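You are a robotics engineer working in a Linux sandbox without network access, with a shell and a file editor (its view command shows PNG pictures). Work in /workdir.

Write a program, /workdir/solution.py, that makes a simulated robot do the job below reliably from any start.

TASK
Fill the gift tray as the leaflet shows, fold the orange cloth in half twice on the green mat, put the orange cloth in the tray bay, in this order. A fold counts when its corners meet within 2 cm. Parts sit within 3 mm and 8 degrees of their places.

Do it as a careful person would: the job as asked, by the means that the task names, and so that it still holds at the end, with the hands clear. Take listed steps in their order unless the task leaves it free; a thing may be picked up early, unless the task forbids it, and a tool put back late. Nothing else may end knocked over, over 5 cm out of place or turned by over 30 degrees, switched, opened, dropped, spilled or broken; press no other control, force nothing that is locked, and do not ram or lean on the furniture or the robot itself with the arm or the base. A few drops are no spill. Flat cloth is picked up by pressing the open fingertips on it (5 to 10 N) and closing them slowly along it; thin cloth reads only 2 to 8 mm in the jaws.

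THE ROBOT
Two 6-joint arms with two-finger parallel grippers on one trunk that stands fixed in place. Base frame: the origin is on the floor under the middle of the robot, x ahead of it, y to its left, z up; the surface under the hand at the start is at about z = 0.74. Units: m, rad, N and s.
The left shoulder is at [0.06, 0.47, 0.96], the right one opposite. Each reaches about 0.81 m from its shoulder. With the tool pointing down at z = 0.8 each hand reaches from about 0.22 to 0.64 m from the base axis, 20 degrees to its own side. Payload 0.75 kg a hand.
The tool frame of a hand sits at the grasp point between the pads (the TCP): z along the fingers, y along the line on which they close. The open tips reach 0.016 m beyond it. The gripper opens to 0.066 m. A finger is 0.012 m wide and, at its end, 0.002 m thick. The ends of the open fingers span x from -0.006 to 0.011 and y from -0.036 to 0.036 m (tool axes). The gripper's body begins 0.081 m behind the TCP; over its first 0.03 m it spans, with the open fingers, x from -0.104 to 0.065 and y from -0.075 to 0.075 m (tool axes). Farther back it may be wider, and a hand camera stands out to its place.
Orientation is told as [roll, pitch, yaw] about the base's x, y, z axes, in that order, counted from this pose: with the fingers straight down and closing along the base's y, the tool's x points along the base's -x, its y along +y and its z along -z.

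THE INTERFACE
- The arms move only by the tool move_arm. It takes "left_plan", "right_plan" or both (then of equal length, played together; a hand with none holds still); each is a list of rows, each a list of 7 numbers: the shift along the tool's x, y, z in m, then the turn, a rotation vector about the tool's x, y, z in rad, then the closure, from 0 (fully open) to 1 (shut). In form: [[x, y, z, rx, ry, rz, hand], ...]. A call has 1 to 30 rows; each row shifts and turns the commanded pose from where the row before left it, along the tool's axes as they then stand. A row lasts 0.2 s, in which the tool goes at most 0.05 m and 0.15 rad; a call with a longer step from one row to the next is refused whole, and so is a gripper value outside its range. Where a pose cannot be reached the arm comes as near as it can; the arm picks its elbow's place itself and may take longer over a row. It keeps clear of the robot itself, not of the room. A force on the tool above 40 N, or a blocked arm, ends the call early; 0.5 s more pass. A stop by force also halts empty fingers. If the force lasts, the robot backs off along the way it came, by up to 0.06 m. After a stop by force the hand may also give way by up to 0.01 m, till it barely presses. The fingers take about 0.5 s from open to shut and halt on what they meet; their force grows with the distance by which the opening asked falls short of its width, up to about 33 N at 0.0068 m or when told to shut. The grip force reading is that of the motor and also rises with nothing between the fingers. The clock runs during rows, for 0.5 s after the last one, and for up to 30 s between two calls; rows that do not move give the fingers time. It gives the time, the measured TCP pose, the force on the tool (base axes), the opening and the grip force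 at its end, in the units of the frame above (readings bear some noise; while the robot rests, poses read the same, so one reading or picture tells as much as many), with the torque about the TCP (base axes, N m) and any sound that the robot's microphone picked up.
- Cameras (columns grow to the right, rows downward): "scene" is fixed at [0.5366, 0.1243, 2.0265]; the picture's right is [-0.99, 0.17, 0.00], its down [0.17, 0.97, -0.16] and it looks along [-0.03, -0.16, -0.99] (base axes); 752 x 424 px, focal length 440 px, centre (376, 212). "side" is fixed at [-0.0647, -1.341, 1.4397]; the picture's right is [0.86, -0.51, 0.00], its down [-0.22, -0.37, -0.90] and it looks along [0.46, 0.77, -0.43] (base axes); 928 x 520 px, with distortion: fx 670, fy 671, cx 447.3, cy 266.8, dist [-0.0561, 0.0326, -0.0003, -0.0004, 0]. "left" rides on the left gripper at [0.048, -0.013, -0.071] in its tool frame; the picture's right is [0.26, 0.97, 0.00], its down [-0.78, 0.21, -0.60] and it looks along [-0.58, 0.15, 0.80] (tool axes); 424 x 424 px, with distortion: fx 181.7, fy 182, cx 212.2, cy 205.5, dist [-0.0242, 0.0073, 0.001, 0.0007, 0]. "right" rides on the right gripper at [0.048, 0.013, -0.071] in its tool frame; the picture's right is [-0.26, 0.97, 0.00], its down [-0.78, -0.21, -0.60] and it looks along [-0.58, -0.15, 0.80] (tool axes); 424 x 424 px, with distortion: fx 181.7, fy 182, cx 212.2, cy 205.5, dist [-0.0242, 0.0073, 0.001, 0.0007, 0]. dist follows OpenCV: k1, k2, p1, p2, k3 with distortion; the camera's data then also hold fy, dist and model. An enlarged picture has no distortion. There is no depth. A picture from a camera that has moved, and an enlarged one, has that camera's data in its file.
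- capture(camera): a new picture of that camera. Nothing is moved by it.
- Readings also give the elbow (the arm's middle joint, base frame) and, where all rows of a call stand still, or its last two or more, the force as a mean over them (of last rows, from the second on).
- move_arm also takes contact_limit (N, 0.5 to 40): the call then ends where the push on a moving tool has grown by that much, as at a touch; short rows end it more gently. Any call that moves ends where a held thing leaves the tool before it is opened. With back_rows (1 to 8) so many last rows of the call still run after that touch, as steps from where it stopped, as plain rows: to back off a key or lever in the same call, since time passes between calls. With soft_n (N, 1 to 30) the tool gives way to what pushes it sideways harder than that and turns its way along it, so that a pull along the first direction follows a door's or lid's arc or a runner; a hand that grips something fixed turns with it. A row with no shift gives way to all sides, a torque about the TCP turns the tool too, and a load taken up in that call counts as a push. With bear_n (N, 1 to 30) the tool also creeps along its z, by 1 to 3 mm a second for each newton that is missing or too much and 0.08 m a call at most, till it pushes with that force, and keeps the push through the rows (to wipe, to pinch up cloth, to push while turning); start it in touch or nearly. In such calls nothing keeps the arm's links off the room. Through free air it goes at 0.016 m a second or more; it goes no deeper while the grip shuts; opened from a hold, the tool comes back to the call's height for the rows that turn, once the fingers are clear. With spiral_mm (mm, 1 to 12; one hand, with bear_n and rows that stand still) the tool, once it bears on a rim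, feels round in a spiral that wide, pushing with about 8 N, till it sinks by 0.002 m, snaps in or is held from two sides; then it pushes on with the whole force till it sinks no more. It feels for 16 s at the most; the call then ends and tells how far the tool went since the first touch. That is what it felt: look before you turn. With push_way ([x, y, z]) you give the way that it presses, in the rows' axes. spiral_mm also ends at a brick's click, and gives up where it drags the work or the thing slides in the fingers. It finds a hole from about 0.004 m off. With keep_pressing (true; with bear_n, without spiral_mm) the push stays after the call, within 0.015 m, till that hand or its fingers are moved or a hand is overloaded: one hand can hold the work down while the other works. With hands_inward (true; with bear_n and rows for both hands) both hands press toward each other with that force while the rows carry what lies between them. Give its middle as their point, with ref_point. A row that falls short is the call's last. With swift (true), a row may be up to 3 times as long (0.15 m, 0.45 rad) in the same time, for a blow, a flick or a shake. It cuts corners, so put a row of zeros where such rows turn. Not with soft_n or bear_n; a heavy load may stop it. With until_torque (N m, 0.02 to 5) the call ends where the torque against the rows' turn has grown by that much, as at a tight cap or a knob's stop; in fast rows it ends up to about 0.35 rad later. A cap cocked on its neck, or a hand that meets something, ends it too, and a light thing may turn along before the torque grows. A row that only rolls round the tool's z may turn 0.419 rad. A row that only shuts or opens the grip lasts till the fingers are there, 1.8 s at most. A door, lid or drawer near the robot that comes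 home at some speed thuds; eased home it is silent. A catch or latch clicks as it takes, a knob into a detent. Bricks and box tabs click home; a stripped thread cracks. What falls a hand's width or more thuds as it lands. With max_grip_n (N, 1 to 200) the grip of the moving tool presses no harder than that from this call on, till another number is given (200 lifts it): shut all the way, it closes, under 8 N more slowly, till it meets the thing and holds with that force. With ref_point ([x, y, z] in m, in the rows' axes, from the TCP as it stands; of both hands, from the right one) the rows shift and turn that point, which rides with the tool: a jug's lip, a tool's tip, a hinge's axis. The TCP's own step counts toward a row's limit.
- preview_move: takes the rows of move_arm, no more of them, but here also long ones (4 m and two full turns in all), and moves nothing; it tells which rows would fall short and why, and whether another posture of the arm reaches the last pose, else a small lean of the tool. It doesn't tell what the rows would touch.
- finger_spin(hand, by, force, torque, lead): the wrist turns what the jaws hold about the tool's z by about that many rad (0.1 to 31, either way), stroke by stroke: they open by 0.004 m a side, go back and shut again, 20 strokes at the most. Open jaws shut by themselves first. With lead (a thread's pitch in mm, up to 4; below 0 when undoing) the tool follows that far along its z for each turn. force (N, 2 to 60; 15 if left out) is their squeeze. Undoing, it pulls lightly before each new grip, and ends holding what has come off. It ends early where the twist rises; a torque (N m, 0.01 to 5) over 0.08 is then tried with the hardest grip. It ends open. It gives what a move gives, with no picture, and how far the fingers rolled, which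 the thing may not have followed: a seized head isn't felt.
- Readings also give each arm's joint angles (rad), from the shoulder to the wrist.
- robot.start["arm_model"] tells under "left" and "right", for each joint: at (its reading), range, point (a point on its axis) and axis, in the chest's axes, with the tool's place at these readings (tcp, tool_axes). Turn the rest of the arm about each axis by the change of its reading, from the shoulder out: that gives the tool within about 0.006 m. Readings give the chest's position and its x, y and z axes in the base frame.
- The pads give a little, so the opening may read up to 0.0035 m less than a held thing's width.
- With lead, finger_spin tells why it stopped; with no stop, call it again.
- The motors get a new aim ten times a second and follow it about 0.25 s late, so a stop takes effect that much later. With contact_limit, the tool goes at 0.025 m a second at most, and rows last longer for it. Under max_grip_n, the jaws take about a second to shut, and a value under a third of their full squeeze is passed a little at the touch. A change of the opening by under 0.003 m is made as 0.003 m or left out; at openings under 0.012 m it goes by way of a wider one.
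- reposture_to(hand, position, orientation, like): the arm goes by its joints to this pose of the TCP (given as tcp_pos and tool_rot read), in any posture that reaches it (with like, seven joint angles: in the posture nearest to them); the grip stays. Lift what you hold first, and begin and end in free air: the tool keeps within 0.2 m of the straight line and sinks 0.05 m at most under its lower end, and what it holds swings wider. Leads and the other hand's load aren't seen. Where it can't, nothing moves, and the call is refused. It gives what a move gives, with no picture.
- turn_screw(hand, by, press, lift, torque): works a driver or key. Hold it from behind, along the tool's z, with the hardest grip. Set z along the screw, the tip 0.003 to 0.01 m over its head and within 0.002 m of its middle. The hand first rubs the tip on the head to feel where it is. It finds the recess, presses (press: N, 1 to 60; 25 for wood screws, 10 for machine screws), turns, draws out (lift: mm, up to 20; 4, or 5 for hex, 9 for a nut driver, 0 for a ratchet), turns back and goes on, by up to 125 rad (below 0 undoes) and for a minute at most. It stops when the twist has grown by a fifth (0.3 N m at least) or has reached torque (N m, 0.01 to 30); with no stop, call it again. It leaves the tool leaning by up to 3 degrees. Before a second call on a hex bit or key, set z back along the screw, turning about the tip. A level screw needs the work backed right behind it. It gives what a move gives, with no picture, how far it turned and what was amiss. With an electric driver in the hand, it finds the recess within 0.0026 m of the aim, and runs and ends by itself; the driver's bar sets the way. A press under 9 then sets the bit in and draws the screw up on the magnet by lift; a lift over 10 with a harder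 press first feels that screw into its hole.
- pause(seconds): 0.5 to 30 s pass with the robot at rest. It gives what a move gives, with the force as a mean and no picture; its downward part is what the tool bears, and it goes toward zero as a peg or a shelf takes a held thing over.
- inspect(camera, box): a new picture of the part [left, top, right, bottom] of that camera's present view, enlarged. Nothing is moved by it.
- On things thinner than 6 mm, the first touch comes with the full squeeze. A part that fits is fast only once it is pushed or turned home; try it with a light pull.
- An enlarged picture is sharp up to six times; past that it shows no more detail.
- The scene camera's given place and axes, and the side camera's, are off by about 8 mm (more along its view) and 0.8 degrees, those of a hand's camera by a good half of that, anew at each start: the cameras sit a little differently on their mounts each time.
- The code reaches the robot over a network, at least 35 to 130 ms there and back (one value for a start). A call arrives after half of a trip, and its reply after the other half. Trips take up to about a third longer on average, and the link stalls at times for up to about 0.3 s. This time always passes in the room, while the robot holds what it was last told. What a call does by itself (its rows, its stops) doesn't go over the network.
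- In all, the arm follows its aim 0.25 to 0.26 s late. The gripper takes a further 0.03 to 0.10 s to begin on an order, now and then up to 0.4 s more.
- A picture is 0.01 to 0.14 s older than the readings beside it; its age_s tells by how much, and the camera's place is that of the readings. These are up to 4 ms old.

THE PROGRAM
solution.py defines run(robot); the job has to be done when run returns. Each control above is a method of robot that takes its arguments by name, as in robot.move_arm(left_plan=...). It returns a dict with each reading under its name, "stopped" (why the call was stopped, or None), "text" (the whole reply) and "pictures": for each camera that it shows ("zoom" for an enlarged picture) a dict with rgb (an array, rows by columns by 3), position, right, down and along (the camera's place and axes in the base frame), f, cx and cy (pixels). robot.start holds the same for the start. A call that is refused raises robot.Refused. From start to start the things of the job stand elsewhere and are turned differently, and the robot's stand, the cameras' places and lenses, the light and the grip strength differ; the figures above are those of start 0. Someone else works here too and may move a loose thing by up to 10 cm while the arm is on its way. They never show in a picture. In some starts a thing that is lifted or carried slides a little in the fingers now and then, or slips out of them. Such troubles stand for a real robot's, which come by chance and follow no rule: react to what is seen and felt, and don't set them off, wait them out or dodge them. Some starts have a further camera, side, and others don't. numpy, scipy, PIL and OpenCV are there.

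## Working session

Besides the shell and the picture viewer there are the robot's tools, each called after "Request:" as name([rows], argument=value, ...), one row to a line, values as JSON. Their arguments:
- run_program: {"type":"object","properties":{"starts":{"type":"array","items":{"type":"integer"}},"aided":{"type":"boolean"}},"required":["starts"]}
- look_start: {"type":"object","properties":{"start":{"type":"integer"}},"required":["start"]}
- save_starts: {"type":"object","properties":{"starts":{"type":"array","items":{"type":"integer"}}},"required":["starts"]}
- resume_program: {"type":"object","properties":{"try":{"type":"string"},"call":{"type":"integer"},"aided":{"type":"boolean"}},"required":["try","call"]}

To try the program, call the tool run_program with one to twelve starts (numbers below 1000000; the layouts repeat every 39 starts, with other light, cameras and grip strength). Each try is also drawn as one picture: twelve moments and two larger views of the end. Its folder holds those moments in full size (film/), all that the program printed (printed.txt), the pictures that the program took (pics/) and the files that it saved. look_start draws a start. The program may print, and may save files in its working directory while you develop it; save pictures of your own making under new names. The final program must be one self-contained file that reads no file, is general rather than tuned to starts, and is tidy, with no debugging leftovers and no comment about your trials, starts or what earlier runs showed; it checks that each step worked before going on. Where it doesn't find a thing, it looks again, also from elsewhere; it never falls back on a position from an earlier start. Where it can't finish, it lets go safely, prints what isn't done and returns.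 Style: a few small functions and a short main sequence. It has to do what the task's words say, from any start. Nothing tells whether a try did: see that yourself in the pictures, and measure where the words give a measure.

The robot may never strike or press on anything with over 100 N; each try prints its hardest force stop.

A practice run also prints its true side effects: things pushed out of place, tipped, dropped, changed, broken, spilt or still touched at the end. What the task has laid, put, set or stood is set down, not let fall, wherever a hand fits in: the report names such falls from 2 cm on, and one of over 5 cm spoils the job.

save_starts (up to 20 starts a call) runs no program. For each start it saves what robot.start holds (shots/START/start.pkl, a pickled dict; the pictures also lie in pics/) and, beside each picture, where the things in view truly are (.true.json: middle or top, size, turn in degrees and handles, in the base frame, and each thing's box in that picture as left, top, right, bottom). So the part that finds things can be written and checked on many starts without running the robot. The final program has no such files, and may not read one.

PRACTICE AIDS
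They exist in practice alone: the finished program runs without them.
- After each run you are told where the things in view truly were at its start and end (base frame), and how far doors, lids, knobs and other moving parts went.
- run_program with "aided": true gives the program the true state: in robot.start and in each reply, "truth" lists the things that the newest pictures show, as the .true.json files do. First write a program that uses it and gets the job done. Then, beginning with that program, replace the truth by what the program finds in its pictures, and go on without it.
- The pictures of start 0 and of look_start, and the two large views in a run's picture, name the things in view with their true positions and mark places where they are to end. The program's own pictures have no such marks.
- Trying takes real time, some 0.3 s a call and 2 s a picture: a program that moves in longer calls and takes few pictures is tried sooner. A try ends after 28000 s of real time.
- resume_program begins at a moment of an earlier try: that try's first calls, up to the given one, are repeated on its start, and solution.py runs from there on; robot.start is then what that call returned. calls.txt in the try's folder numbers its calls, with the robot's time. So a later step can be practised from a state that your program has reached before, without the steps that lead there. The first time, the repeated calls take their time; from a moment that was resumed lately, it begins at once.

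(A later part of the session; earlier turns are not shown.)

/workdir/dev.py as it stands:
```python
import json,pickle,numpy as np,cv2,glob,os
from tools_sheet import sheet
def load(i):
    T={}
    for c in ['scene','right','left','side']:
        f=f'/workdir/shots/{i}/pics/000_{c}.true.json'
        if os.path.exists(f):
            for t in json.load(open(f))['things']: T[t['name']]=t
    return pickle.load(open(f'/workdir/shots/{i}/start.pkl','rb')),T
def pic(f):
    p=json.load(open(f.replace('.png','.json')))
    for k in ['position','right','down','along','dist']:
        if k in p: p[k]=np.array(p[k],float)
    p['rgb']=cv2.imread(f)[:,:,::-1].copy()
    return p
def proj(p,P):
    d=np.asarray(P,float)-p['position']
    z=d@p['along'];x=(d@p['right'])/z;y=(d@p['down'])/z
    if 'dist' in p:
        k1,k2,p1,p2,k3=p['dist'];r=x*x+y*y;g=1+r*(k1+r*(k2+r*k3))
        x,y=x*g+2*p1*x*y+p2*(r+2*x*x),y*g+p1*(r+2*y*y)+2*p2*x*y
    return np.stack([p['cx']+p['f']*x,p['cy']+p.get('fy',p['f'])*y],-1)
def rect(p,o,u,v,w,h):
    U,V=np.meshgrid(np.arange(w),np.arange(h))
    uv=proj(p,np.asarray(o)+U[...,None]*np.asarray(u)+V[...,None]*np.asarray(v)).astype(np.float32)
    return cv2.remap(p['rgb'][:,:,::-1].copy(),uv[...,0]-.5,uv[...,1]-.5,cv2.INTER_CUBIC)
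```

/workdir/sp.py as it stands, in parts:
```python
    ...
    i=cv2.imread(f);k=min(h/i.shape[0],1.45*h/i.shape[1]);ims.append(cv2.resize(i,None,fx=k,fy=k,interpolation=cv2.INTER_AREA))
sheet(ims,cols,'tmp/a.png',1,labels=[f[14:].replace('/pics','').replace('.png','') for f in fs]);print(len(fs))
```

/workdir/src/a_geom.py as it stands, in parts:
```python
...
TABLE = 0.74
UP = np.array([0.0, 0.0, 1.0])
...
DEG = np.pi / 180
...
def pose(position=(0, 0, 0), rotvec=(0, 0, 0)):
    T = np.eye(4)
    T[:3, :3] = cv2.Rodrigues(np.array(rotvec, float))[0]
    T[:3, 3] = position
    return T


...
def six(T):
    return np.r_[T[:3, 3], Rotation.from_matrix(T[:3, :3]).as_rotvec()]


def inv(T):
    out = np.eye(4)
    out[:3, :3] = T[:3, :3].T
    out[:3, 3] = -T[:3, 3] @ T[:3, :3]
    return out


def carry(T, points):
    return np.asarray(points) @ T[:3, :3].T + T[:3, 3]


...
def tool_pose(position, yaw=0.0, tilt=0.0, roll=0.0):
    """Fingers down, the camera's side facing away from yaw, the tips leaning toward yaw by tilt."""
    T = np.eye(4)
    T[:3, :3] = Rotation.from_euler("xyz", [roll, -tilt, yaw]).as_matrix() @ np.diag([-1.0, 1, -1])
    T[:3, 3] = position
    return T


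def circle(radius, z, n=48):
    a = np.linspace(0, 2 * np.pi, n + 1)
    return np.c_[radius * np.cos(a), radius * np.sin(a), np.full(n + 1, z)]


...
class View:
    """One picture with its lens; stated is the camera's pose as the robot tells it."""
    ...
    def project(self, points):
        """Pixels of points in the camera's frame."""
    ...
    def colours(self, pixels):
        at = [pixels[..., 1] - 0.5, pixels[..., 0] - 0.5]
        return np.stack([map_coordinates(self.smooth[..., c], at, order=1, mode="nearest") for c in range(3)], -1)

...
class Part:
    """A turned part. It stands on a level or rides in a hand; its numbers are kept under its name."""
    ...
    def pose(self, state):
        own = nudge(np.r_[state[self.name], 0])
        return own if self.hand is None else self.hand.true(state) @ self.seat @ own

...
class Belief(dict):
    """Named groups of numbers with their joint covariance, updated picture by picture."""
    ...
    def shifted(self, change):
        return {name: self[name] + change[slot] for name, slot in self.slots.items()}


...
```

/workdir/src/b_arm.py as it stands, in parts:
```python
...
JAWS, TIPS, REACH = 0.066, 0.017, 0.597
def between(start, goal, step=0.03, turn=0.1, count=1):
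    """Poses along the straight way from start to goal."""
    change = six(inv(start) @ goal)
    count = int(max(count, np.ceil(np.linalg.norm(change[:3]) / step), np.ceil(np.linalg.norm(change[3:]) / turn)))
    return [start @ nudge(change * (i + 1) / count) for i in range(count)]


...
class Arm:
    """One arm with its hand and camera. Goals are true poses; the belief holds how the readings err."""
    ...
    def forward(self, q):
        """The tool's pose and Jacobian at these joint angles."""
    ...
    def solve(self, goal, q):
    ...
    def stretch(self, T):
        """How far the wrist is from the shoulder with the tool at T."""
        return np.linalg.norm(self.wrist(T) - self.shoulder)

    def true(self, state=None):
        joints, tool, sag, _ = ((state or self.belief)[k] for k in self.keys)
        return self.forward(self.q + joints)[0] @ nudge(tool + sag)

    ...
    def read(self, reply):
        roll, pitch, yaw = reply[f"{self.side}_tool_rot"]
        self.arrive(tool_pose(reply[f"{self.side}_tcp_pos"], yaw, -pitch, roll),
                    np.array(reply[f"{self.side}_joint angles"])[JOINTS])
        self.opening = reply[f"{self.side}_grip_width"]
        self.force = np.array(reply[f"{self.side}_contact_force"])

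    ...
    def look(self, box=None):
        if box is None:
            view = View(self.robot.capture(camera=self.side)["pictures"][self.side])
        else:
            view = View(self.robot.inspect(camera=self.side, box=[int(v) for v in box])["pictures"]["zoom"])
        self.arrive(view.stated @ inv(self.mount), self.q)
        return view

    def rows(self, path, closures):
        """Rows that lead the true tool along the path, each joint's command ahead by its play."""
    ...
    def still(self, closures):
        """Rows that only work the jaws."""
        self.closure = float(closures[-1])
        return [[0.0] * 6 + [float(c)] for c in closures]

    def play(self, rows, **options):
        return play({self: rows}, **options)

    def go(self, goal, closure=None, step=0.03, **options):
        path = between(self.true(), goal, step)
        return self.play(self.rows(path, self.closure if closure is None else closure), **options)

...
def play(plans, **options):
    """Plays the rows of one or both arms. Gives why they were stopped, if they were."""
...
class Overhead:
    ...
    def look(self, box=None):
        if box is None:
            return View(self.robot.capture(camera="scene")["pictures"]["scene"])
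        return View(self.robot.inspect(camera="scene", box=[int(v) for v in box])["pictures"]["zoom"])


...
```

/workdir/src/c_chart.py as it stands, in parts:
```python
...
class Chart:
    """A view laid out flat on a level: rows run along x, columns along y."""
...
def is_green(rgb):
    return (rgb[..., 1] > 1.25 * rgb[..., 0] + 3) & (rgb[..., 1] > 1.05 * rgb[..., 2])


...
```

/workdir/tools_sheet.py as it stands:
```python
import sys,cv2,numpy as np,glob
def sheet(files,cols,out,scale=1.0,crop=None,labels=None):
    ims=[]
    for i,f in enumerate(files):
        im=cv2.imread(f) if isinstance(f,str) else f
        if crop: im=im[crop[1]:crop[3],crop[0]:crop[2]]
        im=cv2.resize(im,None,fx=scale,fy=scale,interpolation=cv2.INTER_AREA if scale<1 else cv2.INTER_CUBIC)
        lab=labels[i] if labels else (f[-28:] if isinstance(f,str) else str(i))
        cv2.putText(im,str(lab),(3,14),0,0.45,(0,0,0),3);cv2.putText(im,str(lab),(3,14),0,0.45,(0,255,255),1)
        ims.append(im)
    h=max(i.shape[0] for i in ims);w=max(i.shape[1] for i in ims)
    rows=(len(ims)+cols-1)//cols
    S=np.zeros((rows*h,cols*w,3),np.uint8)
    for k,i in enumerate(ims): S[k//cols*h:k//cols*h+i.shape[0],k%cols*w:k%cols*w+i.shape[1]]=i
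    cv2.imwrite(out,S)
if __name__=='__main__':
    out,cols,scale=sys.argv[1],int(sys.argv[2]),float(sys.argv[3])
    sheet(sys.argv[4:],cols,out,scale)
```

```bash
cd /workdir; cat > tmp/q.py <<'E'
import pickle,glob
exec(open('src/a_geom.py').read())
np.set_printoptions(suppress=True,linewidth=250,precision=2)
L=pickle.load(open(sorted(glob.glob('runs/*/log.pkl'))[-1],'rb'))
S=np.array([1e3]*3+[1/DEG]*3)
for n in('T','Tj'):
    D=np.array([six(inv(d['cam'])@d[n])*S for d in L]);print(n,'vs cam');print(D[:5]);print('sd',D[4:].std(0))
A=np.array([d['aim'] for d in L[3:]])/DEG;Q=np.array([d['qc'] for d in L[3:]])/DEG
for j in range(6):
    dq=np.diff(Q[:,j]);lag=(A-Q)[1:,j]
    o=np.argsort(lag);print('J',j+1,' '.join('%.2f:%.2f'%(lag[i],dq[i]) for i in o[::2]))
E
python3 tmp/q.py
```

```text
T vs cam
[[ 0.08  0.04 -0.32  0.01 -0.02  0.12]
 [ 0.65  0.93  0.1  -0.    0.    0.06]
 [ 0.39  0.01 -0.27  0.06  0.07  0.11]
 [-1.18  0.92  0.12 -0.03 -0.17 -0.02]
 [-0.68  0.72 -0.01  0.03 -0.06  0.09]]
sd [0.17 0.19 0.24 0.03 0.04 0.06]
Tj vs cam
[[ 0.05 -0.16 -0.32  0.1  -0.01  0.07]
 [ 0.76  0.96  0.14 -0.04  0.04  0.09]
 [ 0.43  0.63 -0.47 -0.03  0.    0.06]
 [-0.78  1.    0.02 -0.   -0.18  0.1 ]
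 [-0.49  0.83 -0.25  0.01 -0.07  0.13]]
sd [0.27 0.28 0.38 0.06 0.04 0.06]
J 1 -0.17:-0.02 -0.13:-0.00 -0.10:-0.01 -0.08:-0.17 -0.07:-0.01 -0.06:-0.20 -0.05:-0.01 -0.03:0.01 0.00:0.00 0.02:0.03 0.04:-0.01 0.05:-0.01 0.10:0.04 0.14:0.04 0.14:-0.04 0.17:0.14 0.21:0.24 0.21:0.01 0.22:0.11 0.28:0.02
J 2 -1.44:-0.08 -1.28:-0.73 -1.24:-0.05 -1.23:-0.34 -1.19:-0.06 -1.18:-0.22 -0.96:-0.04 -0.89:-0.02 -0.79:-0.00 -0.78:-0.03 -0.75:0.04 -0.71:0.01 -0.70:0.03 -0.66:0.01 -0.58:-0.06 -0.48:-0.00 0.04:0.02 0.08:-0.02 0.15:0.04 0.36:0.07
J 3 -0.39:-0.29 -0.22:-0.02 -0.19:-0.04 -0.15:-0.04 -0.09:-0.01 -0.06:-0.12 -0.02:-0.25 0.00:-0.05 0.05:-0.35 0.07:-0.38 0.11:-0.01 0.15:-0.05 0.17:-0.60 0.18:-0.04 0.22:0.05 0.29:-0.33 0.34:0.03 0.42:0.01 0.51:-0.05 0.64:0.09
J 4 -0.43:-0.07 -0.35:-0.17 -0.30:-0.13 -0.29:-0.00 -0.20:0.12 -0.17:0.01 -0.13:-0.18 -0.07:-0.16 -0.03:0.18 0.01:0.00 0.01:0.05 0.02:-0.38 0.03:-0.05 0.03:0.08 0.04:-0.38 0.05:0.01 0.06:-0.00 0.09:0.06 0.11:-0.03 0.19:-0.01
J 5 -0.71:0.26 -0.58:0.01 -0.50:-0.09 -0.46:-0.34 -0.43:0.06 -0.35:0.26 -0.33:0.17 -0.31:-0.09 -0.27:-0.09 -0.26:-0.00 -0.25:0.15 -0.22:0.22 -0.17:0.04 -0.16:0.00 -0.15:-0.02 -0.14:0.17 -0.14:-0.02 -0.07:0.01 0.02:0.03 0.04:-0.01
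J 6 -0.37:0.01 -0.17:-0.00 -0.15:-0.40 -0.11:-0.22 -0.04:-0.10 -0.02:0.00 -0.00:0.40 0.01:-0.03 0.05:0.40 0.08:-0.10 0.09:-0.00 0.14:-0.26 0.15:0.01 0.17:-0.04 0.24:-0.07 0.30:-0.04 0.35:0.00 0.36:0.18 0.42:0.01 0.49:0.19
```

```bash
cd /workdir; cat > tmp/q.py <<'E'
import pickle,glob
exec(open('src/a_geom.py').read())
np.set_printoptions(suppress=True,linewidth=250,precision=2)
L=pickle.load(open(sorted(glob.glob('runs/*/log.pkl'))[-1],'rb'))
A=np.array([d['aim'] for d in L[3:]])/DEG;Q=np.array([d['qc'] for d in L[3:]])/DEG
print(Q[0])
for k in range(1,30): print(' | '.join('%5.2f %5.2f %5.2f'%(A[k,j]-A[k-1,j],Q[k,j]-Q[k-1,j],A[k,j]-Q[k,j]) for j in range(6)))
E
python3 tmp/q.py
```

```text
[  8.67  25.48  93.41   0.32  60.93 -81.51]
 0.05 -0.01  0.27 |  0.41  0.00 -0.78 |  0.13  0.28  0.66 | -0.39 -0.39 -0.30 |  0.27  0.17 -0.14 |  0.13  0.18  0.36
 0.04  0.14  0.17 |  0.15 -0.06 -0.58 |  0.07  0.09  0.64 | -0.04 -0.38  0.04 |  0.00  0.04 -0.17 |  0.08  0.40  0.05
-0.11 -0.01  0.06 | -0.08  0.03 -0.70 | -0.19  0.08  0.37 |  0.18  0.05  0.17 |  0.01  0.00 -0.16 | -0.09 -0.01 -0.02
-0.06  0.00  0.00 | -0.06 -0.02 -0.75 | -0.00  0.03  0.34 |  0.04  0.01  0.21 |  0.19 -0.01  0.04 | -0.15 -0.00 -0.17
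-0.41 -0.30 -0.10 | -0.94 -0.44 -1.25 | -0.07  0.05  0.22 | -0.13  0.28 -0.19 |  0.06  0.43 -0.32 |  0.07 -0.42  0.32
-0.16 -0.20 -0.06 | -0.28 -0.34 -1.19 | -0.08 -0.01  0.16 | -0.31 -0.07 -0.43 |  0.10 -0.00 -0.22 |  0.10  0.04  0.38
-0.08 -0.00 -0.13 | -0.82 -0.73 -1.28 |  0.07 -0.01  0.24 |  0.03 -0.06 -0.34 | -0.37 -0.02 -0.57 | -0.20 -0.07  0.24
-0.01  0.01 -0.15 | -0.24 -0.08 -1.44 |  0.02 -0.04  0.30 |  0.01 -0.05 -0.28 | -0.01  0.01 -0.58 | -0.08  0.01  0.15
 0.09 -0.01 -0.05 |  0.45 -0.04 -0.96 |  0.13  0.01  0.42 | -0.25 -0.17 -0.35 |  0.22 -0.09 -0.27 | -0.15 -0.03  0.03
 0.07 -0.03  0.05 |  0.27 -0.04 -0.65 |  0.18  0.07  0.52 | -0.00 -0.38  0.02 |  0.19  0.07 -0.15 | -0.05 -0.03  0.01
 0.01  0.03  0.02 |  0.14  0.01 -0.52 | -0.39 -0.04  0.18 | -0.33 -0.18 -0.13 |  0.06  0.15 -0.25 | -0.14 -0.27  0.14
 0.02 -0.01  0.05 |  0.19 -0.02 -0.31 | -0.33  0.01 -0.16 | -0.04 -0.00 -0.16 |  0.18 -0.01 -0.06 | -0.04 -0.01  0.11
-0.12 -0.01 -0.07 |  0.38 -0.02  0.08 |  0.10 -0.01 -0.05 |  0.27  0.08  0.03 | -0.10 -0.02 -0.14 | -0.44 -0.18 -0.15
-0.01 -0.04 -0.04 |  0.11  0.04  0.15 |  0.16 -0.05  0.15 |  0.03 -0.00  0.06 | -0.24  0.00 -0.38 | -0.18 -0.22 -0.11
 0.13 -0.04  0.14 |  0.34  0.12  0.37 | -0.26 -0.03 -0.08 | -0.00  0.01  0.05 |  0.13  0.02 -0.26 |  0.14 -0.05  0.09
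 0.07  0.01  0.20 |  0.06  0.07  0.36 | -0.02 -0.01 -0.09 | -0.04  0.00  0.01 |  0.16 -0.13  0.03 |  0.34  0.01  0.42
-0.02  0.04  0.14 |  0.02  0.08  0.30 | -0.57 -0.44 -0.22 |  0.10  0.08  0.03 | -0.20 -0.02 -0.15 |  0.26  0.19  0.49
-0.01 -0.01  0.14 |  0.17  0.35  0.12 | -0.24 -0.59  0.12 |  0.06 -0.03  0.11 | -0.13  0.06 -0.34 |  0.23  0.35  0.36
 0.26  0.07  0.33 | -0.06  0.02  0.04 | -0.28 -0.02 -0.13 |  0.04  0.06  0.09 | -0.06 -0.09 -0.31 |  0.26  0.05  0.57
 0.00  0.11  0.22 | -0.00 -0.01  0.05 | -0.14 -0.25 -0.02 |  0.07  0.12  0.04 | -0.16 -0.03 -0.44 |  0.10  0.51  0.16
 0.23  0.24  0.21 | -0.76  0.04 -0.75 | -0.99 -0.99 -0.02 |  0.19  0.14  0.09 |  0.76  0.49 -0.16 | -0.30 -0.10 -0.04
 0.09  0.02  0.28 | -0.15 -0.01 -0.89 | -0.17 -0.12 -0.06 |  0.08  0.14  0.02 |  0.05  0.03 -0.14 | -0.08 -0.26  0.14
-0.06 -0.01  0.22 |  0.14  0.01 -0.76 | -0.07 -0.16  0.03 | -0.25 -0.16 -0.07 | -0.10  0.02 -0.25 | -0.29 -0.14 -0.01
-0.00  0.01  0.21 |  0.28 -0.00 -0.48 | -0.22 -0.04 -0.15 | -0.22 -0.00 -0.29 | -0.01 -0.00 -0.26 | -0.01  0.00 -0.02
 0.08  0.15  0.14 | -0.21 -0.03 -0.66 | -0.09 -0.02 -0.22 |  0.13 -0.17  0.01 |  0.08 -0.02 -0.15 | -0.35  0.01 -0.37
 0.06 -0.01  0.21 | -0.15 -0.03 -0.78 | -0.21 -0.60  0.17 |  0.14  0.16 -0.02 |  0.06  0.26 -0.35 | -0.24 -0.49 -0.13
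-0.18  0.01  0.03 |  0.08  0.01 -0.71 | -0.86 -0.29 -0.39 | -0.00 -0.05  0.03 |  0.27  0.04 -0.11 | -0.07 -0.21  0.01
-0.05  0.01 -0.03 |  0.06  0.01 -0.66 | -0.14 -0.33 -0.20 | -0.10  0.12 -0.20 |  0.30  0.12  0.07 | -0.03 -0.10  0.08
-0.09 -0.05 -0.07 | -0.06 -0.02 -0.71 | -0.03 -0.04 -0.19 |  0.03  0.01 -0.17 | -0.01  0.03  0.02 |  0.05 -0.11  0.24
```

```bash
cd /workdir; cat > y2.py <<'E'
np.set_printoptions(suppress=True,linewidth=200,precision=1)
def run(robot):
    b=Belief();l,r=Arm(robot,b,'left'),Arm(robot,b,'right');TIP=pose((.0035,0,TIPS))
    rng=np.random.default_rng(1)
    def miss(g): return ((r.true()@TIP)[:3,3]-(g@TIP)[:3,3])*1e3
    def lead(g,up,side,n,hold=1,on=0):
        q0=r.solve(g,r.q);q1=r.solve(shifted(g,UP*up),q0)+np.array([.5,0,0,1,0,1])*side*DEG
        P=[r.forward(q1)[0]]*hold+[r.forward(q1+(q0-q1)*t)[0] for t in np.linspace(0,1,n+1)[1:]]
        if on: P+=between(g,shifted(g,-UP*on),up/n)
        r.play(r.rows(P,0));r.look()
    for name,(up,side,n) in dict(a=(.012,0,2),b=(.012,1,2),c=(.02,1,2),d=(.02,1,4)).items():
        E=[]
        for k in range(6):
            g=tool_pose((.5+.05*rng.random(),-.2-.3*rng.random(),.87),90*DEG*rng.choice([1,-1]),15*DEG*rng.random())
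            r.go(shifted(g,UP*.06),step=.045);r.go(g,step=.015);e=[miss(g)]
            for j in range(3): lead(g,up,side,n);e.append(miss(g))
            if k%2: lead(g,up,side,n,on=.008)
            else: r.go(shifted(g,-UP*.008),step=up/n)
            e.append(miss(shifted(g,-UP*.008)))
            E.append(e)
        E=np.array(E);print(name,'xy',np.hypot(E[...,0],E[...,1]).T.round(1).tolist(),'z',E[...,2].std(0))
E
cat src/a_geom.py src/b_arm.py y2.py > solution.py
```

```text
(no output)
```

Request:
run_program(starts=[30], aided=true)

```text
start 30: the program ran to its end; ended at 294 s after 235 calls; force stops 0; side effects: none; picture: runs/068_start30/film.png
truly, at the start (base frame, m): incense stand middle [0.526, -0.207, 0.757], turned -169.0 degrees; blue powder jar middle [0.605, -0.418, 0.765], turned 145.0 degrees; brass bell middle [0.572, -0.301, 0.779], turned 139.0 degrees; green powder jar middle [0.358, -0.265, 0.765], turned -14.0 degrees; brass candlestick middle [0.279, -0.298, 0.763], turned -128.0 degrees; white candle middle [0.461, -0.225, 0.765], turned -2.0 degrees; stubby incense stick middle [0.427, -0.302, 0.758], turned 3.0 degrees; orange cloth middle [0.439, 0.009, 0.742], its own corners [[0.257, 0.16, 0.74], [0.282, -0.168, 0.74], [0.621, -0.144, 0.74], [0.596, 0.185, 0.74]], 100% lying open; green mat top [0.547, -0.18, 0.74], turned -90.0 degrees; tray bay top [0.365, -0.485, 0.745], turned -90.0 degrees; red-lined gift tray middle [0.396, -0.485, 0.752], turned -90.0 degrees; leaflet middle [0.768, -0.468, 0.873], turned -82.0 degrees
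truly, at the end (base frame, m): incense stand middle [0.526, -0.207, 0.757], turned -169.0 degrees; blue powder jar middle [0.605, -0.418, 0.765], turned 145.0 degrees; brass bell middle [0.572, -0.301, 0.779], turned 139.0 degrees; green powder jar middle [0.358, -0.265, 0.765], turned -14.0 degrees; brass candlestick middle [0.279, -0.298, 0.763], turned -128.0 degrees; white candle middle [0.461, -0.225, 0.765], turned -2.0 degrees; stubby incense stick middle [0.427, -0.302, 0.758], turned 3.0 degrees; orange cloth middle [0.439, 0.009, 0.742], its own corners [[0.257, 0.16, 0.74], [0.282, -0.168, 0.74], [0.621, -0.144, 0.74], [0.596, 0.185, 0.74]], 100% lying open; green mat top [0.547, -0.18, 0.74], turned -90.0 degrees; tray bay top [0.365, -0.485, 0.745], turned -90.0 degrees; red-lined gift tray middle [0.396, -0.485, 0.752], turned -90.0 degrees; leaflet middle [0.768, -0.468, 0.873], turned -82.0 degrees
a xy [[1.1, 2.6, 1.1, 2.1, 2.6, 0.6], [2.9, 2.1, 2.7, 3.0, 1.4, 1.7], [0.6, 0.9, 0.6, 1.5, 1.2, 0.5], [1.0, 1.6, 1.0, 0.7, 0.5, 0.2], [0.9, 0.9, 0.9, 2.3, 1.2, 1.8]] z [2.  0.9 1.2 1.1 1.5]
b xy [[0.3, 4.8, 2.8, 0.7, 3.7, 2.7], [1.8, 5.7, 1.6, 3.5, 4.6, 2.8], [1.0, 4.9, 1.8, 0.8, 0.6, 1.4], [0.5, 3.4, 1.2, 0.8, 1.0, 2.2], [1.3, 4.5, 2.4, 1.3, 0.9, 1.4]] z [1.4 3.7 2.9 0.9 0.8]
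c xy [[5.7, 2.9, 2.0, 3.8, 1.0, 5.6], [3.9, 1.2, 3.0, 2.6, 0.6, 2.4], [6.8, 0.8, 0.4, 0.8, 1.6, 0.8], [4.9, 1.5, 0.3, 0.9, 1.4, 1.4], [8.0, 1.5, 1.0, 0.8, 0.9, 1.3]] z [2.2 1.  1.4 1.  1.1]
d xy [[3.0, 6.4, 6.8, 1.9, 4.7, 1.0], [2.7, 2.4, 2.6, 3.3, 2.3, 1.9], [0.9, 4.8, 6.1, 2.2, 5.6, 0.2], [1.7, 3.1, 5.4, 1.9, 4.5, 1.8], [1.8, 6.7, 7.4, 1.0, 7.0, 1.7]] z [1.5 0.5 1.4 1.6 0.7]
```

```bash
cd /workdir; cat > y2.py <<'E'
import pickle
np.set_printoptions(suppress=True,linewidth=200,precision=1)
def run(robot):
    b=Belief();l,r=Arm(robot,b,'left'),Arm(robot,b,'right');TIP=pose((.0035,0,TIPS))
    rng=np.random.default_rng(1);log=[]
    def go(qs,hold=0):
        rows=[]
        for q in qs:
            rows.append([*map(float,six(inv(r.forward(r.aim)[0])@r.forward(q)[0])),0.]);r.aim=q
        r.play(rows+r.still([0]*hold) if hold else rows);q1=r.q;r.look();return q1,r.q
    for k in range(6):
        g=tool_pose((.5+.05*rng.random(),-.2-.3*rng.random(),.87),90*DEG,15*DEG*rng.random())
        r.go(shifted(g,UP*.06),step=.045);r.go(g,step=.015);a0=r.aim;q0=r.solve(g,r.q);dq=r.solve(shifted(g,UP*.02),q0)-q0
        for name,(up,side,n,hold) in dict(a=(.6,0,2,0),b=(.6,1,2,0),c=(1,1,2,2),d=(1,1,6,2),e=(1,0,6,2)).items():
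            for j in range(3):
                d=dq*up+np.array([.5,0,0,1,0,1])*side*DEG
                q1,q2=go([a0+d]*2+[a0+d*t for t in np.linspace(1,0,n+1)[1:]],hold)
                log.append(dict(k=k,name=name,st=r.stretch(g),q0=q0,dq=dq,lag1=a0-q1,lag=a0-q2,miss=((r.true()@TIP)[:3,3]-(g@TIP)[:3,3])*1e3))
    pickle.dump(log,open('log.pkl','wb'))
E
cat src/a_geom.py src/b_arm.py y2.py > solution.py
```

```text
(no output)
```

Request:
run_program(starts=[30], aided=true)

```text
start 30: the program ran to its end; ended at 214 s after 192 calls; force stops 0; side effects: none; picture: runs/069_start30/film.png
truly, at the start (base frame, m): incense stand middle [0.526, -0.207, 0.757], turned -169.0 degrees; blue powder jar middle [0.605, -0.418, 0.765], turned 145.0 degrees; brass bell middle [0.572, -0.301, 0.779], turned 139.0 degrees; green powder jar middle [0.358, -0.265, 0.765], turned -14.0 degrees; brass candlestick middle [0.279, -0.298, 0.763], turned -128.0 degrees; white candle middle [0.461, -0.225, 0.765], turned -2.0 degrees; stubby incense stick middle [0.427, -0.302, 0.758], turned 3.0 degrees; orange cloth middle [0.439, 0.009, 0.742], its own corners [[0.257, 0.16, 0.74], [0.282, -0.168, 0.74], [0.621, -0.144, 0.74], [0.596, 0.185, 0.74]], 100% lying open; green mat top [0.547, -0.18, 0.74], turned -90.0 degrees; tray bay top [0.365, -0.485, 0.745], turned -90.0 degrees; red-lined gift tray middle [0.396, -0.485, 0.752], turned -90.0 degrees; leaflet middle [0.768, -0.468, 0.873], turned -82.0 degrees
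truly, at the end (base frame, m): incense stand middle [0.526, -0.207, 0.757], turned -169.0 degrees; blue powder jar middle [0.605, -0.418, 0.765], turned 145.0 degrees; brass bell middle [0.593, -0.253, 0.779], turned 138.0 degrees; green powder jar middle [0.358, -0.265, 0.765], turned -14.0 degrees; brass candlestick middle [0.279, -0.298, 0.763], turned -128.0 degrees; white candle middle [0.461, -0.225, 0.765], turned -2.0 degrees; stubby incense stick middle [0.427, -0.302, 0.758], turned 3.0 degrees; orange cloth middle [0.439, 0.009, 0.742], its own corners [[0.257, 0.16, 0.74], [0.282, -0.168, 0.74], [0.621, -0.144, 0.74], [0.596, 0.185, 0.74]], 100% lying open; green mat top [0.547, -0.18, 0.74], turned -90.0 degrees; tray bay top [0.365, -0.485, 0.745], turned -90.0 degrees; red-lined gift tray middle [0.396, -0.485, 0.752], turned -90.0 degrees; leaflet middle [0.768, -0.468, 0.873], turned -82.0 degrees
```

```bash
cd /workdir; cat > tmp/q.py <<'E'
import pickle,glob
exec(open('src/a_geom.py').read())
np.set_printoptions(suppress=True,linewidth=250,precision=2)
L=pickle.load(open(sorted(glob.glob('runs/*/log.pkl'))[-1],'rb'))
for k in range(6):
    D=[d for d in L if d['k']==k];print('k',k,round(D[0]['st'],3),(D[0]['q0']/DEG).round(),D[0]['dq']/DEG)
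    for n in 'abcde':
        E=[d for d in D if d['name']==n];print('  ',n,np.mean([d['lag'] for d in E],0)/DEG,'rng',np.ptp([d['lag'] for d in E],axis=0)/DEG,'miss',np.mean([d['miss'] for d in E],0).round(1),np.ptp([d['miss'] for d in E],axis=0).round(1))
E
python3 tmp/q.py
```

```text
k 0 0.479 [ -3.  28.  87.   2.  65. -94.] [-0.   -1.54 -1.55 -0.05  3.09  0.14]
   a [-0.05  0.29  0.34 -0.25 -0.47  0.16] rng [0.01 0.03 0.27 0.02 0.23 0.01] miss [-1.6 -1.7 -0.7] [0.7 0.1 1.2]
   b [-0.04  0.28 -0.04 -0.32  0.03  0.01] rng [0.18 0.07 0.16 0.28 0.3  0.19] miss [-2.  -1.5 -2.5] [0.6 1.8 1.3]
   c [-0.04  0.51 -0.13 -0.27 -0.07  0.16] rng [0.12 0.05 0.14 0.11 0.1  0.23] miss [-2.5 -1.6 -1.2] [0.6 0.7 1. ]
   d [-0.04  0.31  0.13 -0.36 -0.11  0.13] rng [0.14 0.22 0.34 0.2  0.48 0.23] miss [-1.4 -1.3 -1.5] [0.6 1.2 0.5]
   e [ 0.12  0.4  -0.05 -0.19 -0.12  0.13] rng [0.02 0.14 0.28 0.07 0.29 0.07] miss [-2.4 -3.2 -1.6] [0.6 0.3 1.4]
k 1 0.523 [ 18.  37.  72.   6.  70. -75.] [-0.   -1.28 -1.71 -0.11  2.98  0.35]
   a [-0.05  0.56 -0.58  0.22  0.3   0.14] rng [0.01 0.03 0.2  0.   0.29 0.03] miss [-0.3 -3.9 -0.2] [0.6 0.1 0.7]
   b [-0.18  0.5  -0.2   0.31 -0.04 -0.23] rng [0.11 0.01 0.06 0.17 0.19 0.28] miss [-0.  -2.8  1.1] [1.2 0.4 0.3]
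   c [-0.12  0.39 -0.08  0.23 -0.02 -0.12] rng [0.15 0.14 0.97 0.29 0.64 0.25] miss [ 0.6 -2.9  0.8] [2.2 1.8 3.6]
   d [-0.15  0.31  0.1   0.16 -0.21 -0.1 ] rng [0.07 0.07 0.14 0.36 0.19 0.34] miss [ 0.6 -2.4  1. ] [0.1 1.8 0.6]
   e [-0.12  0.3   0.17  0.44 -0.37 -0.45] rng [0.01 0.06 0.05 0.02 0.11 0.03] miss [ 0.7 -3.6  1.2] [0.4 0.3 0.8]
k 2 0.507 [ 14.  34.  77.   9.  67. -79.] [-0.   -1.39 -1.62 -0.18  2.98  0.48]
   a [-0.22  0.4   0.1   0.36 -0.29 -0.25] rng [0.03 0.18 0.46 0.01 0.34 0.04] miss [-0.9 -0.5  2.1] [1.1 0.1 0.8]
   b [-0.28  0.27 -0.01  0.17 -0.28 -0.3 ] rng [0.23 0.04 0.24 0.28 0.31 0.28] miss [-2.   0.5  0.5] [0.5 1.2 1.5]
   c [-0.37  0.26  0.08  0.13 -0.23 -0.5 ] rng [0.17 0.01 0.65 0.2  0.54 0.23] miss [-1.6  1.5  0.8] [2.  1.  3.1]
   d [-0.2   0.37 -0.25 -0.06 -0.09 -0.09] rng [0.11 0.1  0.21 0.26 0.53 0.24] miss [-2.3  0.5  0.3] [0.7 0.3 1.6]
   e [-0.04  0.37 -0.27  0.09  0.06  0.13] rng [0.03 0.03 0.07 0.13 0.15 0.16] miss [-1.4 -1.4  0.1] [0.2 0.7 0.6]
k 3 0.455 [  2.  24.  94.   9.  62. -92.] [-0.   -1.69 -1.49 -0.25  3.14  0.55]
   a [ 0.06  0.38  0.01  0.22 -0.22 -0.03] rng [0.01 0.07 0.29 0.01 0.12 0.08] miss [-0.4  4.4  0.1] [1.3 0.1 0.8]
   b [-0.22  0.35 -0.05 -0.07  0.04 -0.27] rng [0.1  0.05 0.26 0.05 0.36 0.32] miss [-0.1  7.5 -0.3] [0.6 0.6 1.1]
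   c [-0.16  0.48 -0.07 -0.23 -0.11 -0.02] rng [0.07 0.23 0.21 0.33 0.04 0.17] miss [-0.4  7.6  0.7] [0.9 0.9 1.1]
   d [-0.08  0.49 -0.18 -0.22  0.04  0.07] rng [0.12 0.08 0.44 0.22 0.6  0.28] miss [-0.5  6.9  0.2] [0.3 0.9 1.8]
   e [-0.02  0.57 -0.3  -0.01  0.13  0.11] rng [0.06 0.24 0.1  0.03 0.27 0.03] miss [-0.7  5.6  0.3] [0.3 0.4 2.2]
k 4 0.47 [  2.  27.  90.   5.  64. -90.] [-0.   -1.6  -1.52 -0.12  3.11  0.3 ]
   a [ 0.22  0.45 -0.54 -0.14  0.29  0.41] rng [0.01 0.01 0.19 0.02 0.13 0.15] miss [-0.5  0.6 -0.3] [0.7 0.1 0.9]
   b [-0.16  0.42 -0.39 -0.18  0.17 -0.02] rng [0.09 0.03 0.28 0.11 0.19 0.24] miss [-0.3  3.8  0.2] [1.  0.5 1.4]
   c [-0.16  0.4  -0.17 -0.19  0.02  0.11] rng [0.06 0.22 0.5  0.05 0.41 0.05] miss [0.4 3.9 1.1] [1.5 0.5 0.5]
   d [ 0.01  0.32 -0.09 -0.4   0.13  0.23] rng [0.04 0.21 0.21 0.14 0.1  0.28] miss [1.3 3.3 0.9] [0.5 0.2 0.7]
   e [ 0.16  0.3  -0.01 -0.2  -0.03  0.42] rng [0.18 0.16 0.07 0.03 0.11 0.14] miss [1.2 1.4 1.1] [0.2 1.5 1.1]
k 5 0.519 [ 24.  36.  73.   6.  68. -68.] [-0.   -1.3  -1.7  -0.11  2.98  0.32]
   a [ 0.05  0.62 -0.58  0.23  0.22  0.04] rng [0.01 0.02 0.15 0.01 0.25 0.02] miss [ 0.4 -3.  -1. ] [0.2 0.1 0.6]
   b [ 0.11  0.4  -0.25 -0.08 -0.04  0.25] rng [0.05 0.07 0.21 0.15 0.23 0.18] miss [ 0.6 -2.3 -1.3] [0.8 0.3 1.3]
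   c [ 0.07  0.37 -0.55  0.    0.14  0.19] rng [0.08 0.02 0.21 0.14 0.12 0.15] miss [-0.4 -2.7 -3.1] [0.8 0.3 0.9]
   d [ 0.07  0.41 -0.42  0.01  0.13  0.12] rng [0.03 0.05 0.58 0.1  0.4  0.3 ] miss [ 0.4 -2.5 -2.1] [1.2 1.3 2.5]
   e [ 0.11  0.47 -0.65  0.15  0.27  0.18] rng [0.01 0.01 0.05 0.   0.16 0.64] miss [ 0.1 -3.5 -2.8] [0.6 0.1 0.3]
```

```bash
cd /workdir; cat > tmp/q.py <<'E'
import sys;sys.path.insert(0,'.')
from dev import *
exec(open('src/a_geom.py').read()+open('src/b_arm.py').read()+open('src/c_chart.py').read())
ims=[]
for d in sorted(glob.glob('runs/065*')):
    v=View(pic(d+'/pics/003_zoom.png'));k=pickle.load(open(d+'/cam.pkl','rb'));y=k['tray'][1]
    c=Chart(v,k['cam'],(.2,y+.05),(.72,y+.33),.0015)
    L=np.log(c.rgb+8);ch=L[...,[0,2]]-L[...,1:2];m=np.median(ch[is_green(c.rgb)],0);ch=ch-m
    f=np.dstack([128+ch[...,1]*250,np.clip(np.linalg.norm(ch,axis=-1)*600,0,255),128+ch[...,0]*250]).clip(0,255)
    ims+=[c.rgb[::-1,::-1,::-1].astype(np.uint8),np.clip(np.linalg.norm(ch,axis=-1)*700,0,255)[::-1,::-1,None].repeat(3,2).astype(np.uint8)]
sheet(ims,8,'tmp/a.png',1)
E
python3 tmp/q.py
```

```text
(no output)
```

View /workdir/tmp/a.png

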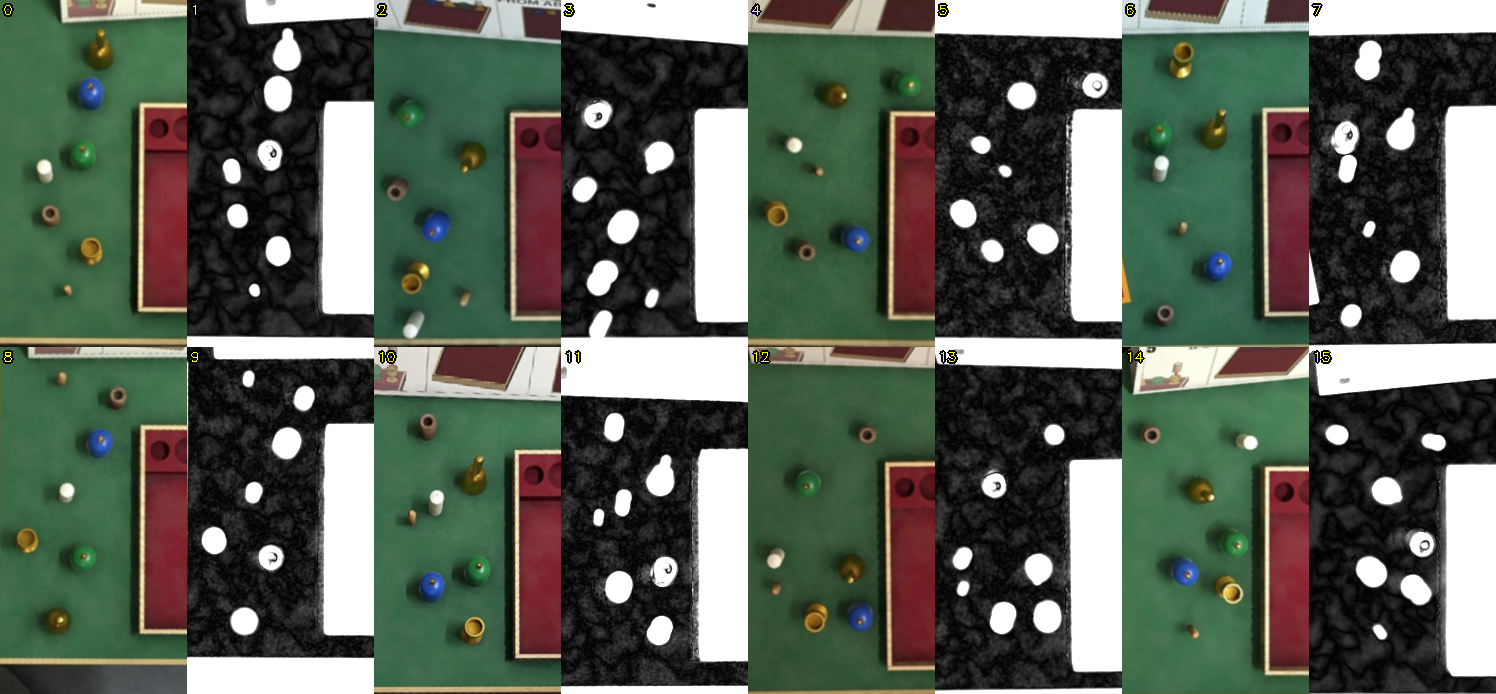

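```bash
cd /workdir; cat >> dev.py <<'E'
NAMES={'incense stand':'stand','blue powder jar':'blue jar','brass bell':'bell','green powder jar':'green jar','brass candlestick':'candlestick','white candle':'candle','stubby incense stick':'stick'}
E
cat > tmp/q.py <<'E'
import sys;sys.path.insert(0,'.')
from dev import *
exec(open('src/a_geom.py').read()+open('src/b_arm.py').read()+open('src/c_chart.py').read())
np.set_printoptions(suppress=True,linewidth=250,precision=2)
S={}
for d in sorted(glob.glob('runs/065*')):
    v=View(pic(d+'/pics/003_zoom.png'));k=pickle.load(open(d+'/cam.pkl','rb'));y=k['tray'][1];s,T=load(int(d.split('start')[1]))
    c=Chart(v,k['cam'],(.2,y+.05),(.72,y+.33),.0015);m=np.median(np.log(c.rgb+8)[is_green(c.rgb)],0)
    tt=np.array(T['red-lined gift tray']['centre'][:2]);R=pose(rotvec=UP*k['tray'][2])
    for n,p in NAMES.items():
        P=Part(p);xy=carry(R,np.r_[np.array(T[n]['centre'][:2])-tt,0])+np.r_[k['tray'][:2],TABLE]
        pts=np.vstack([circle(np.interp(z,P.heights,P.radii)*f,z,12) for z in np.linspace(0,P.height,12) for f in(.3,.7)])+xy
        L=np.log(v.colours(v.project(carry(inv(k['cam']),pts)))+8)-m
        S.setdefault(p,[]).append(np.percentile(np.c_[L[:,0]-L[:,1],L[:,2]-L[:,1],L[:,1]],[20,50,80],axis=0).T.ravel())
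    print(d,np.exp(m)-8)
for p in S: print(p);print(np.min(S[p],0));print(np.max(S[p],0))
E
python3 tmp/q.py
```

```text
runs/065_start12 [ 64.36 108.91  71.12]
runs/065_start16 [50.51 93.34 69.37]
runs/065_start19 [54.74 93.07 59.86]
runs/065_start24 [ 53.74 102.87  76.46]
runs/065_start26 [ 59.73 105.01  70.04]
runs/065_start36 [ 61.14 105.38  75.71]
runs/065_start4 [53.74 85.2  55.43]
runs/065_start8 [ 66.51 114.07  77.31]
stand
[ 0.64  0.68  0.7   0.01  0.09  0.13 -1.22 -0.53 -0.05]
[ 0.68  0.71  0.77  0.13  0.16  0.19 -0.78 -0.29  0.15]
blue jar
[-0.12  0.01  0.5   0.03  0.95  1.04 -0.51 -0.28  0.02]
[-0.04  0.14  0.65  0.5   0.98  1.07 -0.36 -0.13  0.28]
bell
[ 0.44  0.59  0.68 -0.94 -0.8  -0.61 -0.58 -0.46 -0.05]
[ 0.59  0.65  0.74 -0.79 -0.59 -0.17 -0.45 -0.03  0.52]
green jar
[-0.54 -0.33  0.36 -0.43 -0.32 -0.23 -0.22  0.05  0.21]
[-0.41 -0.18  0.51 -0.3  -0.24 -0.03 -0.05  0.14  0.41]
candlestick
[ 0.56  0.66  0.72 -0.96 -0.83 -0.7  -0.52 -0.34 -0.  ]
[ 0.77  0.79  0.87 -0.64 -0.55 -0.25 -0.02  0.43  0.56]
candle
[0.47 0.48 0.49 0.1  0.22 0.25 0.09 0.63 0.77]
[0.52 0.53 0.55 0.26 0.31 0.36 0.76 0.86 0.92]
stick
[ 0.62  0.66  0.68 -0.21 -0.17 -0.02 -0.68 -0.38  0.28]
[ 0.69  0.71  0.75 -0.04 -0.01  0.02 -0.02  0.29  0.44]
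```

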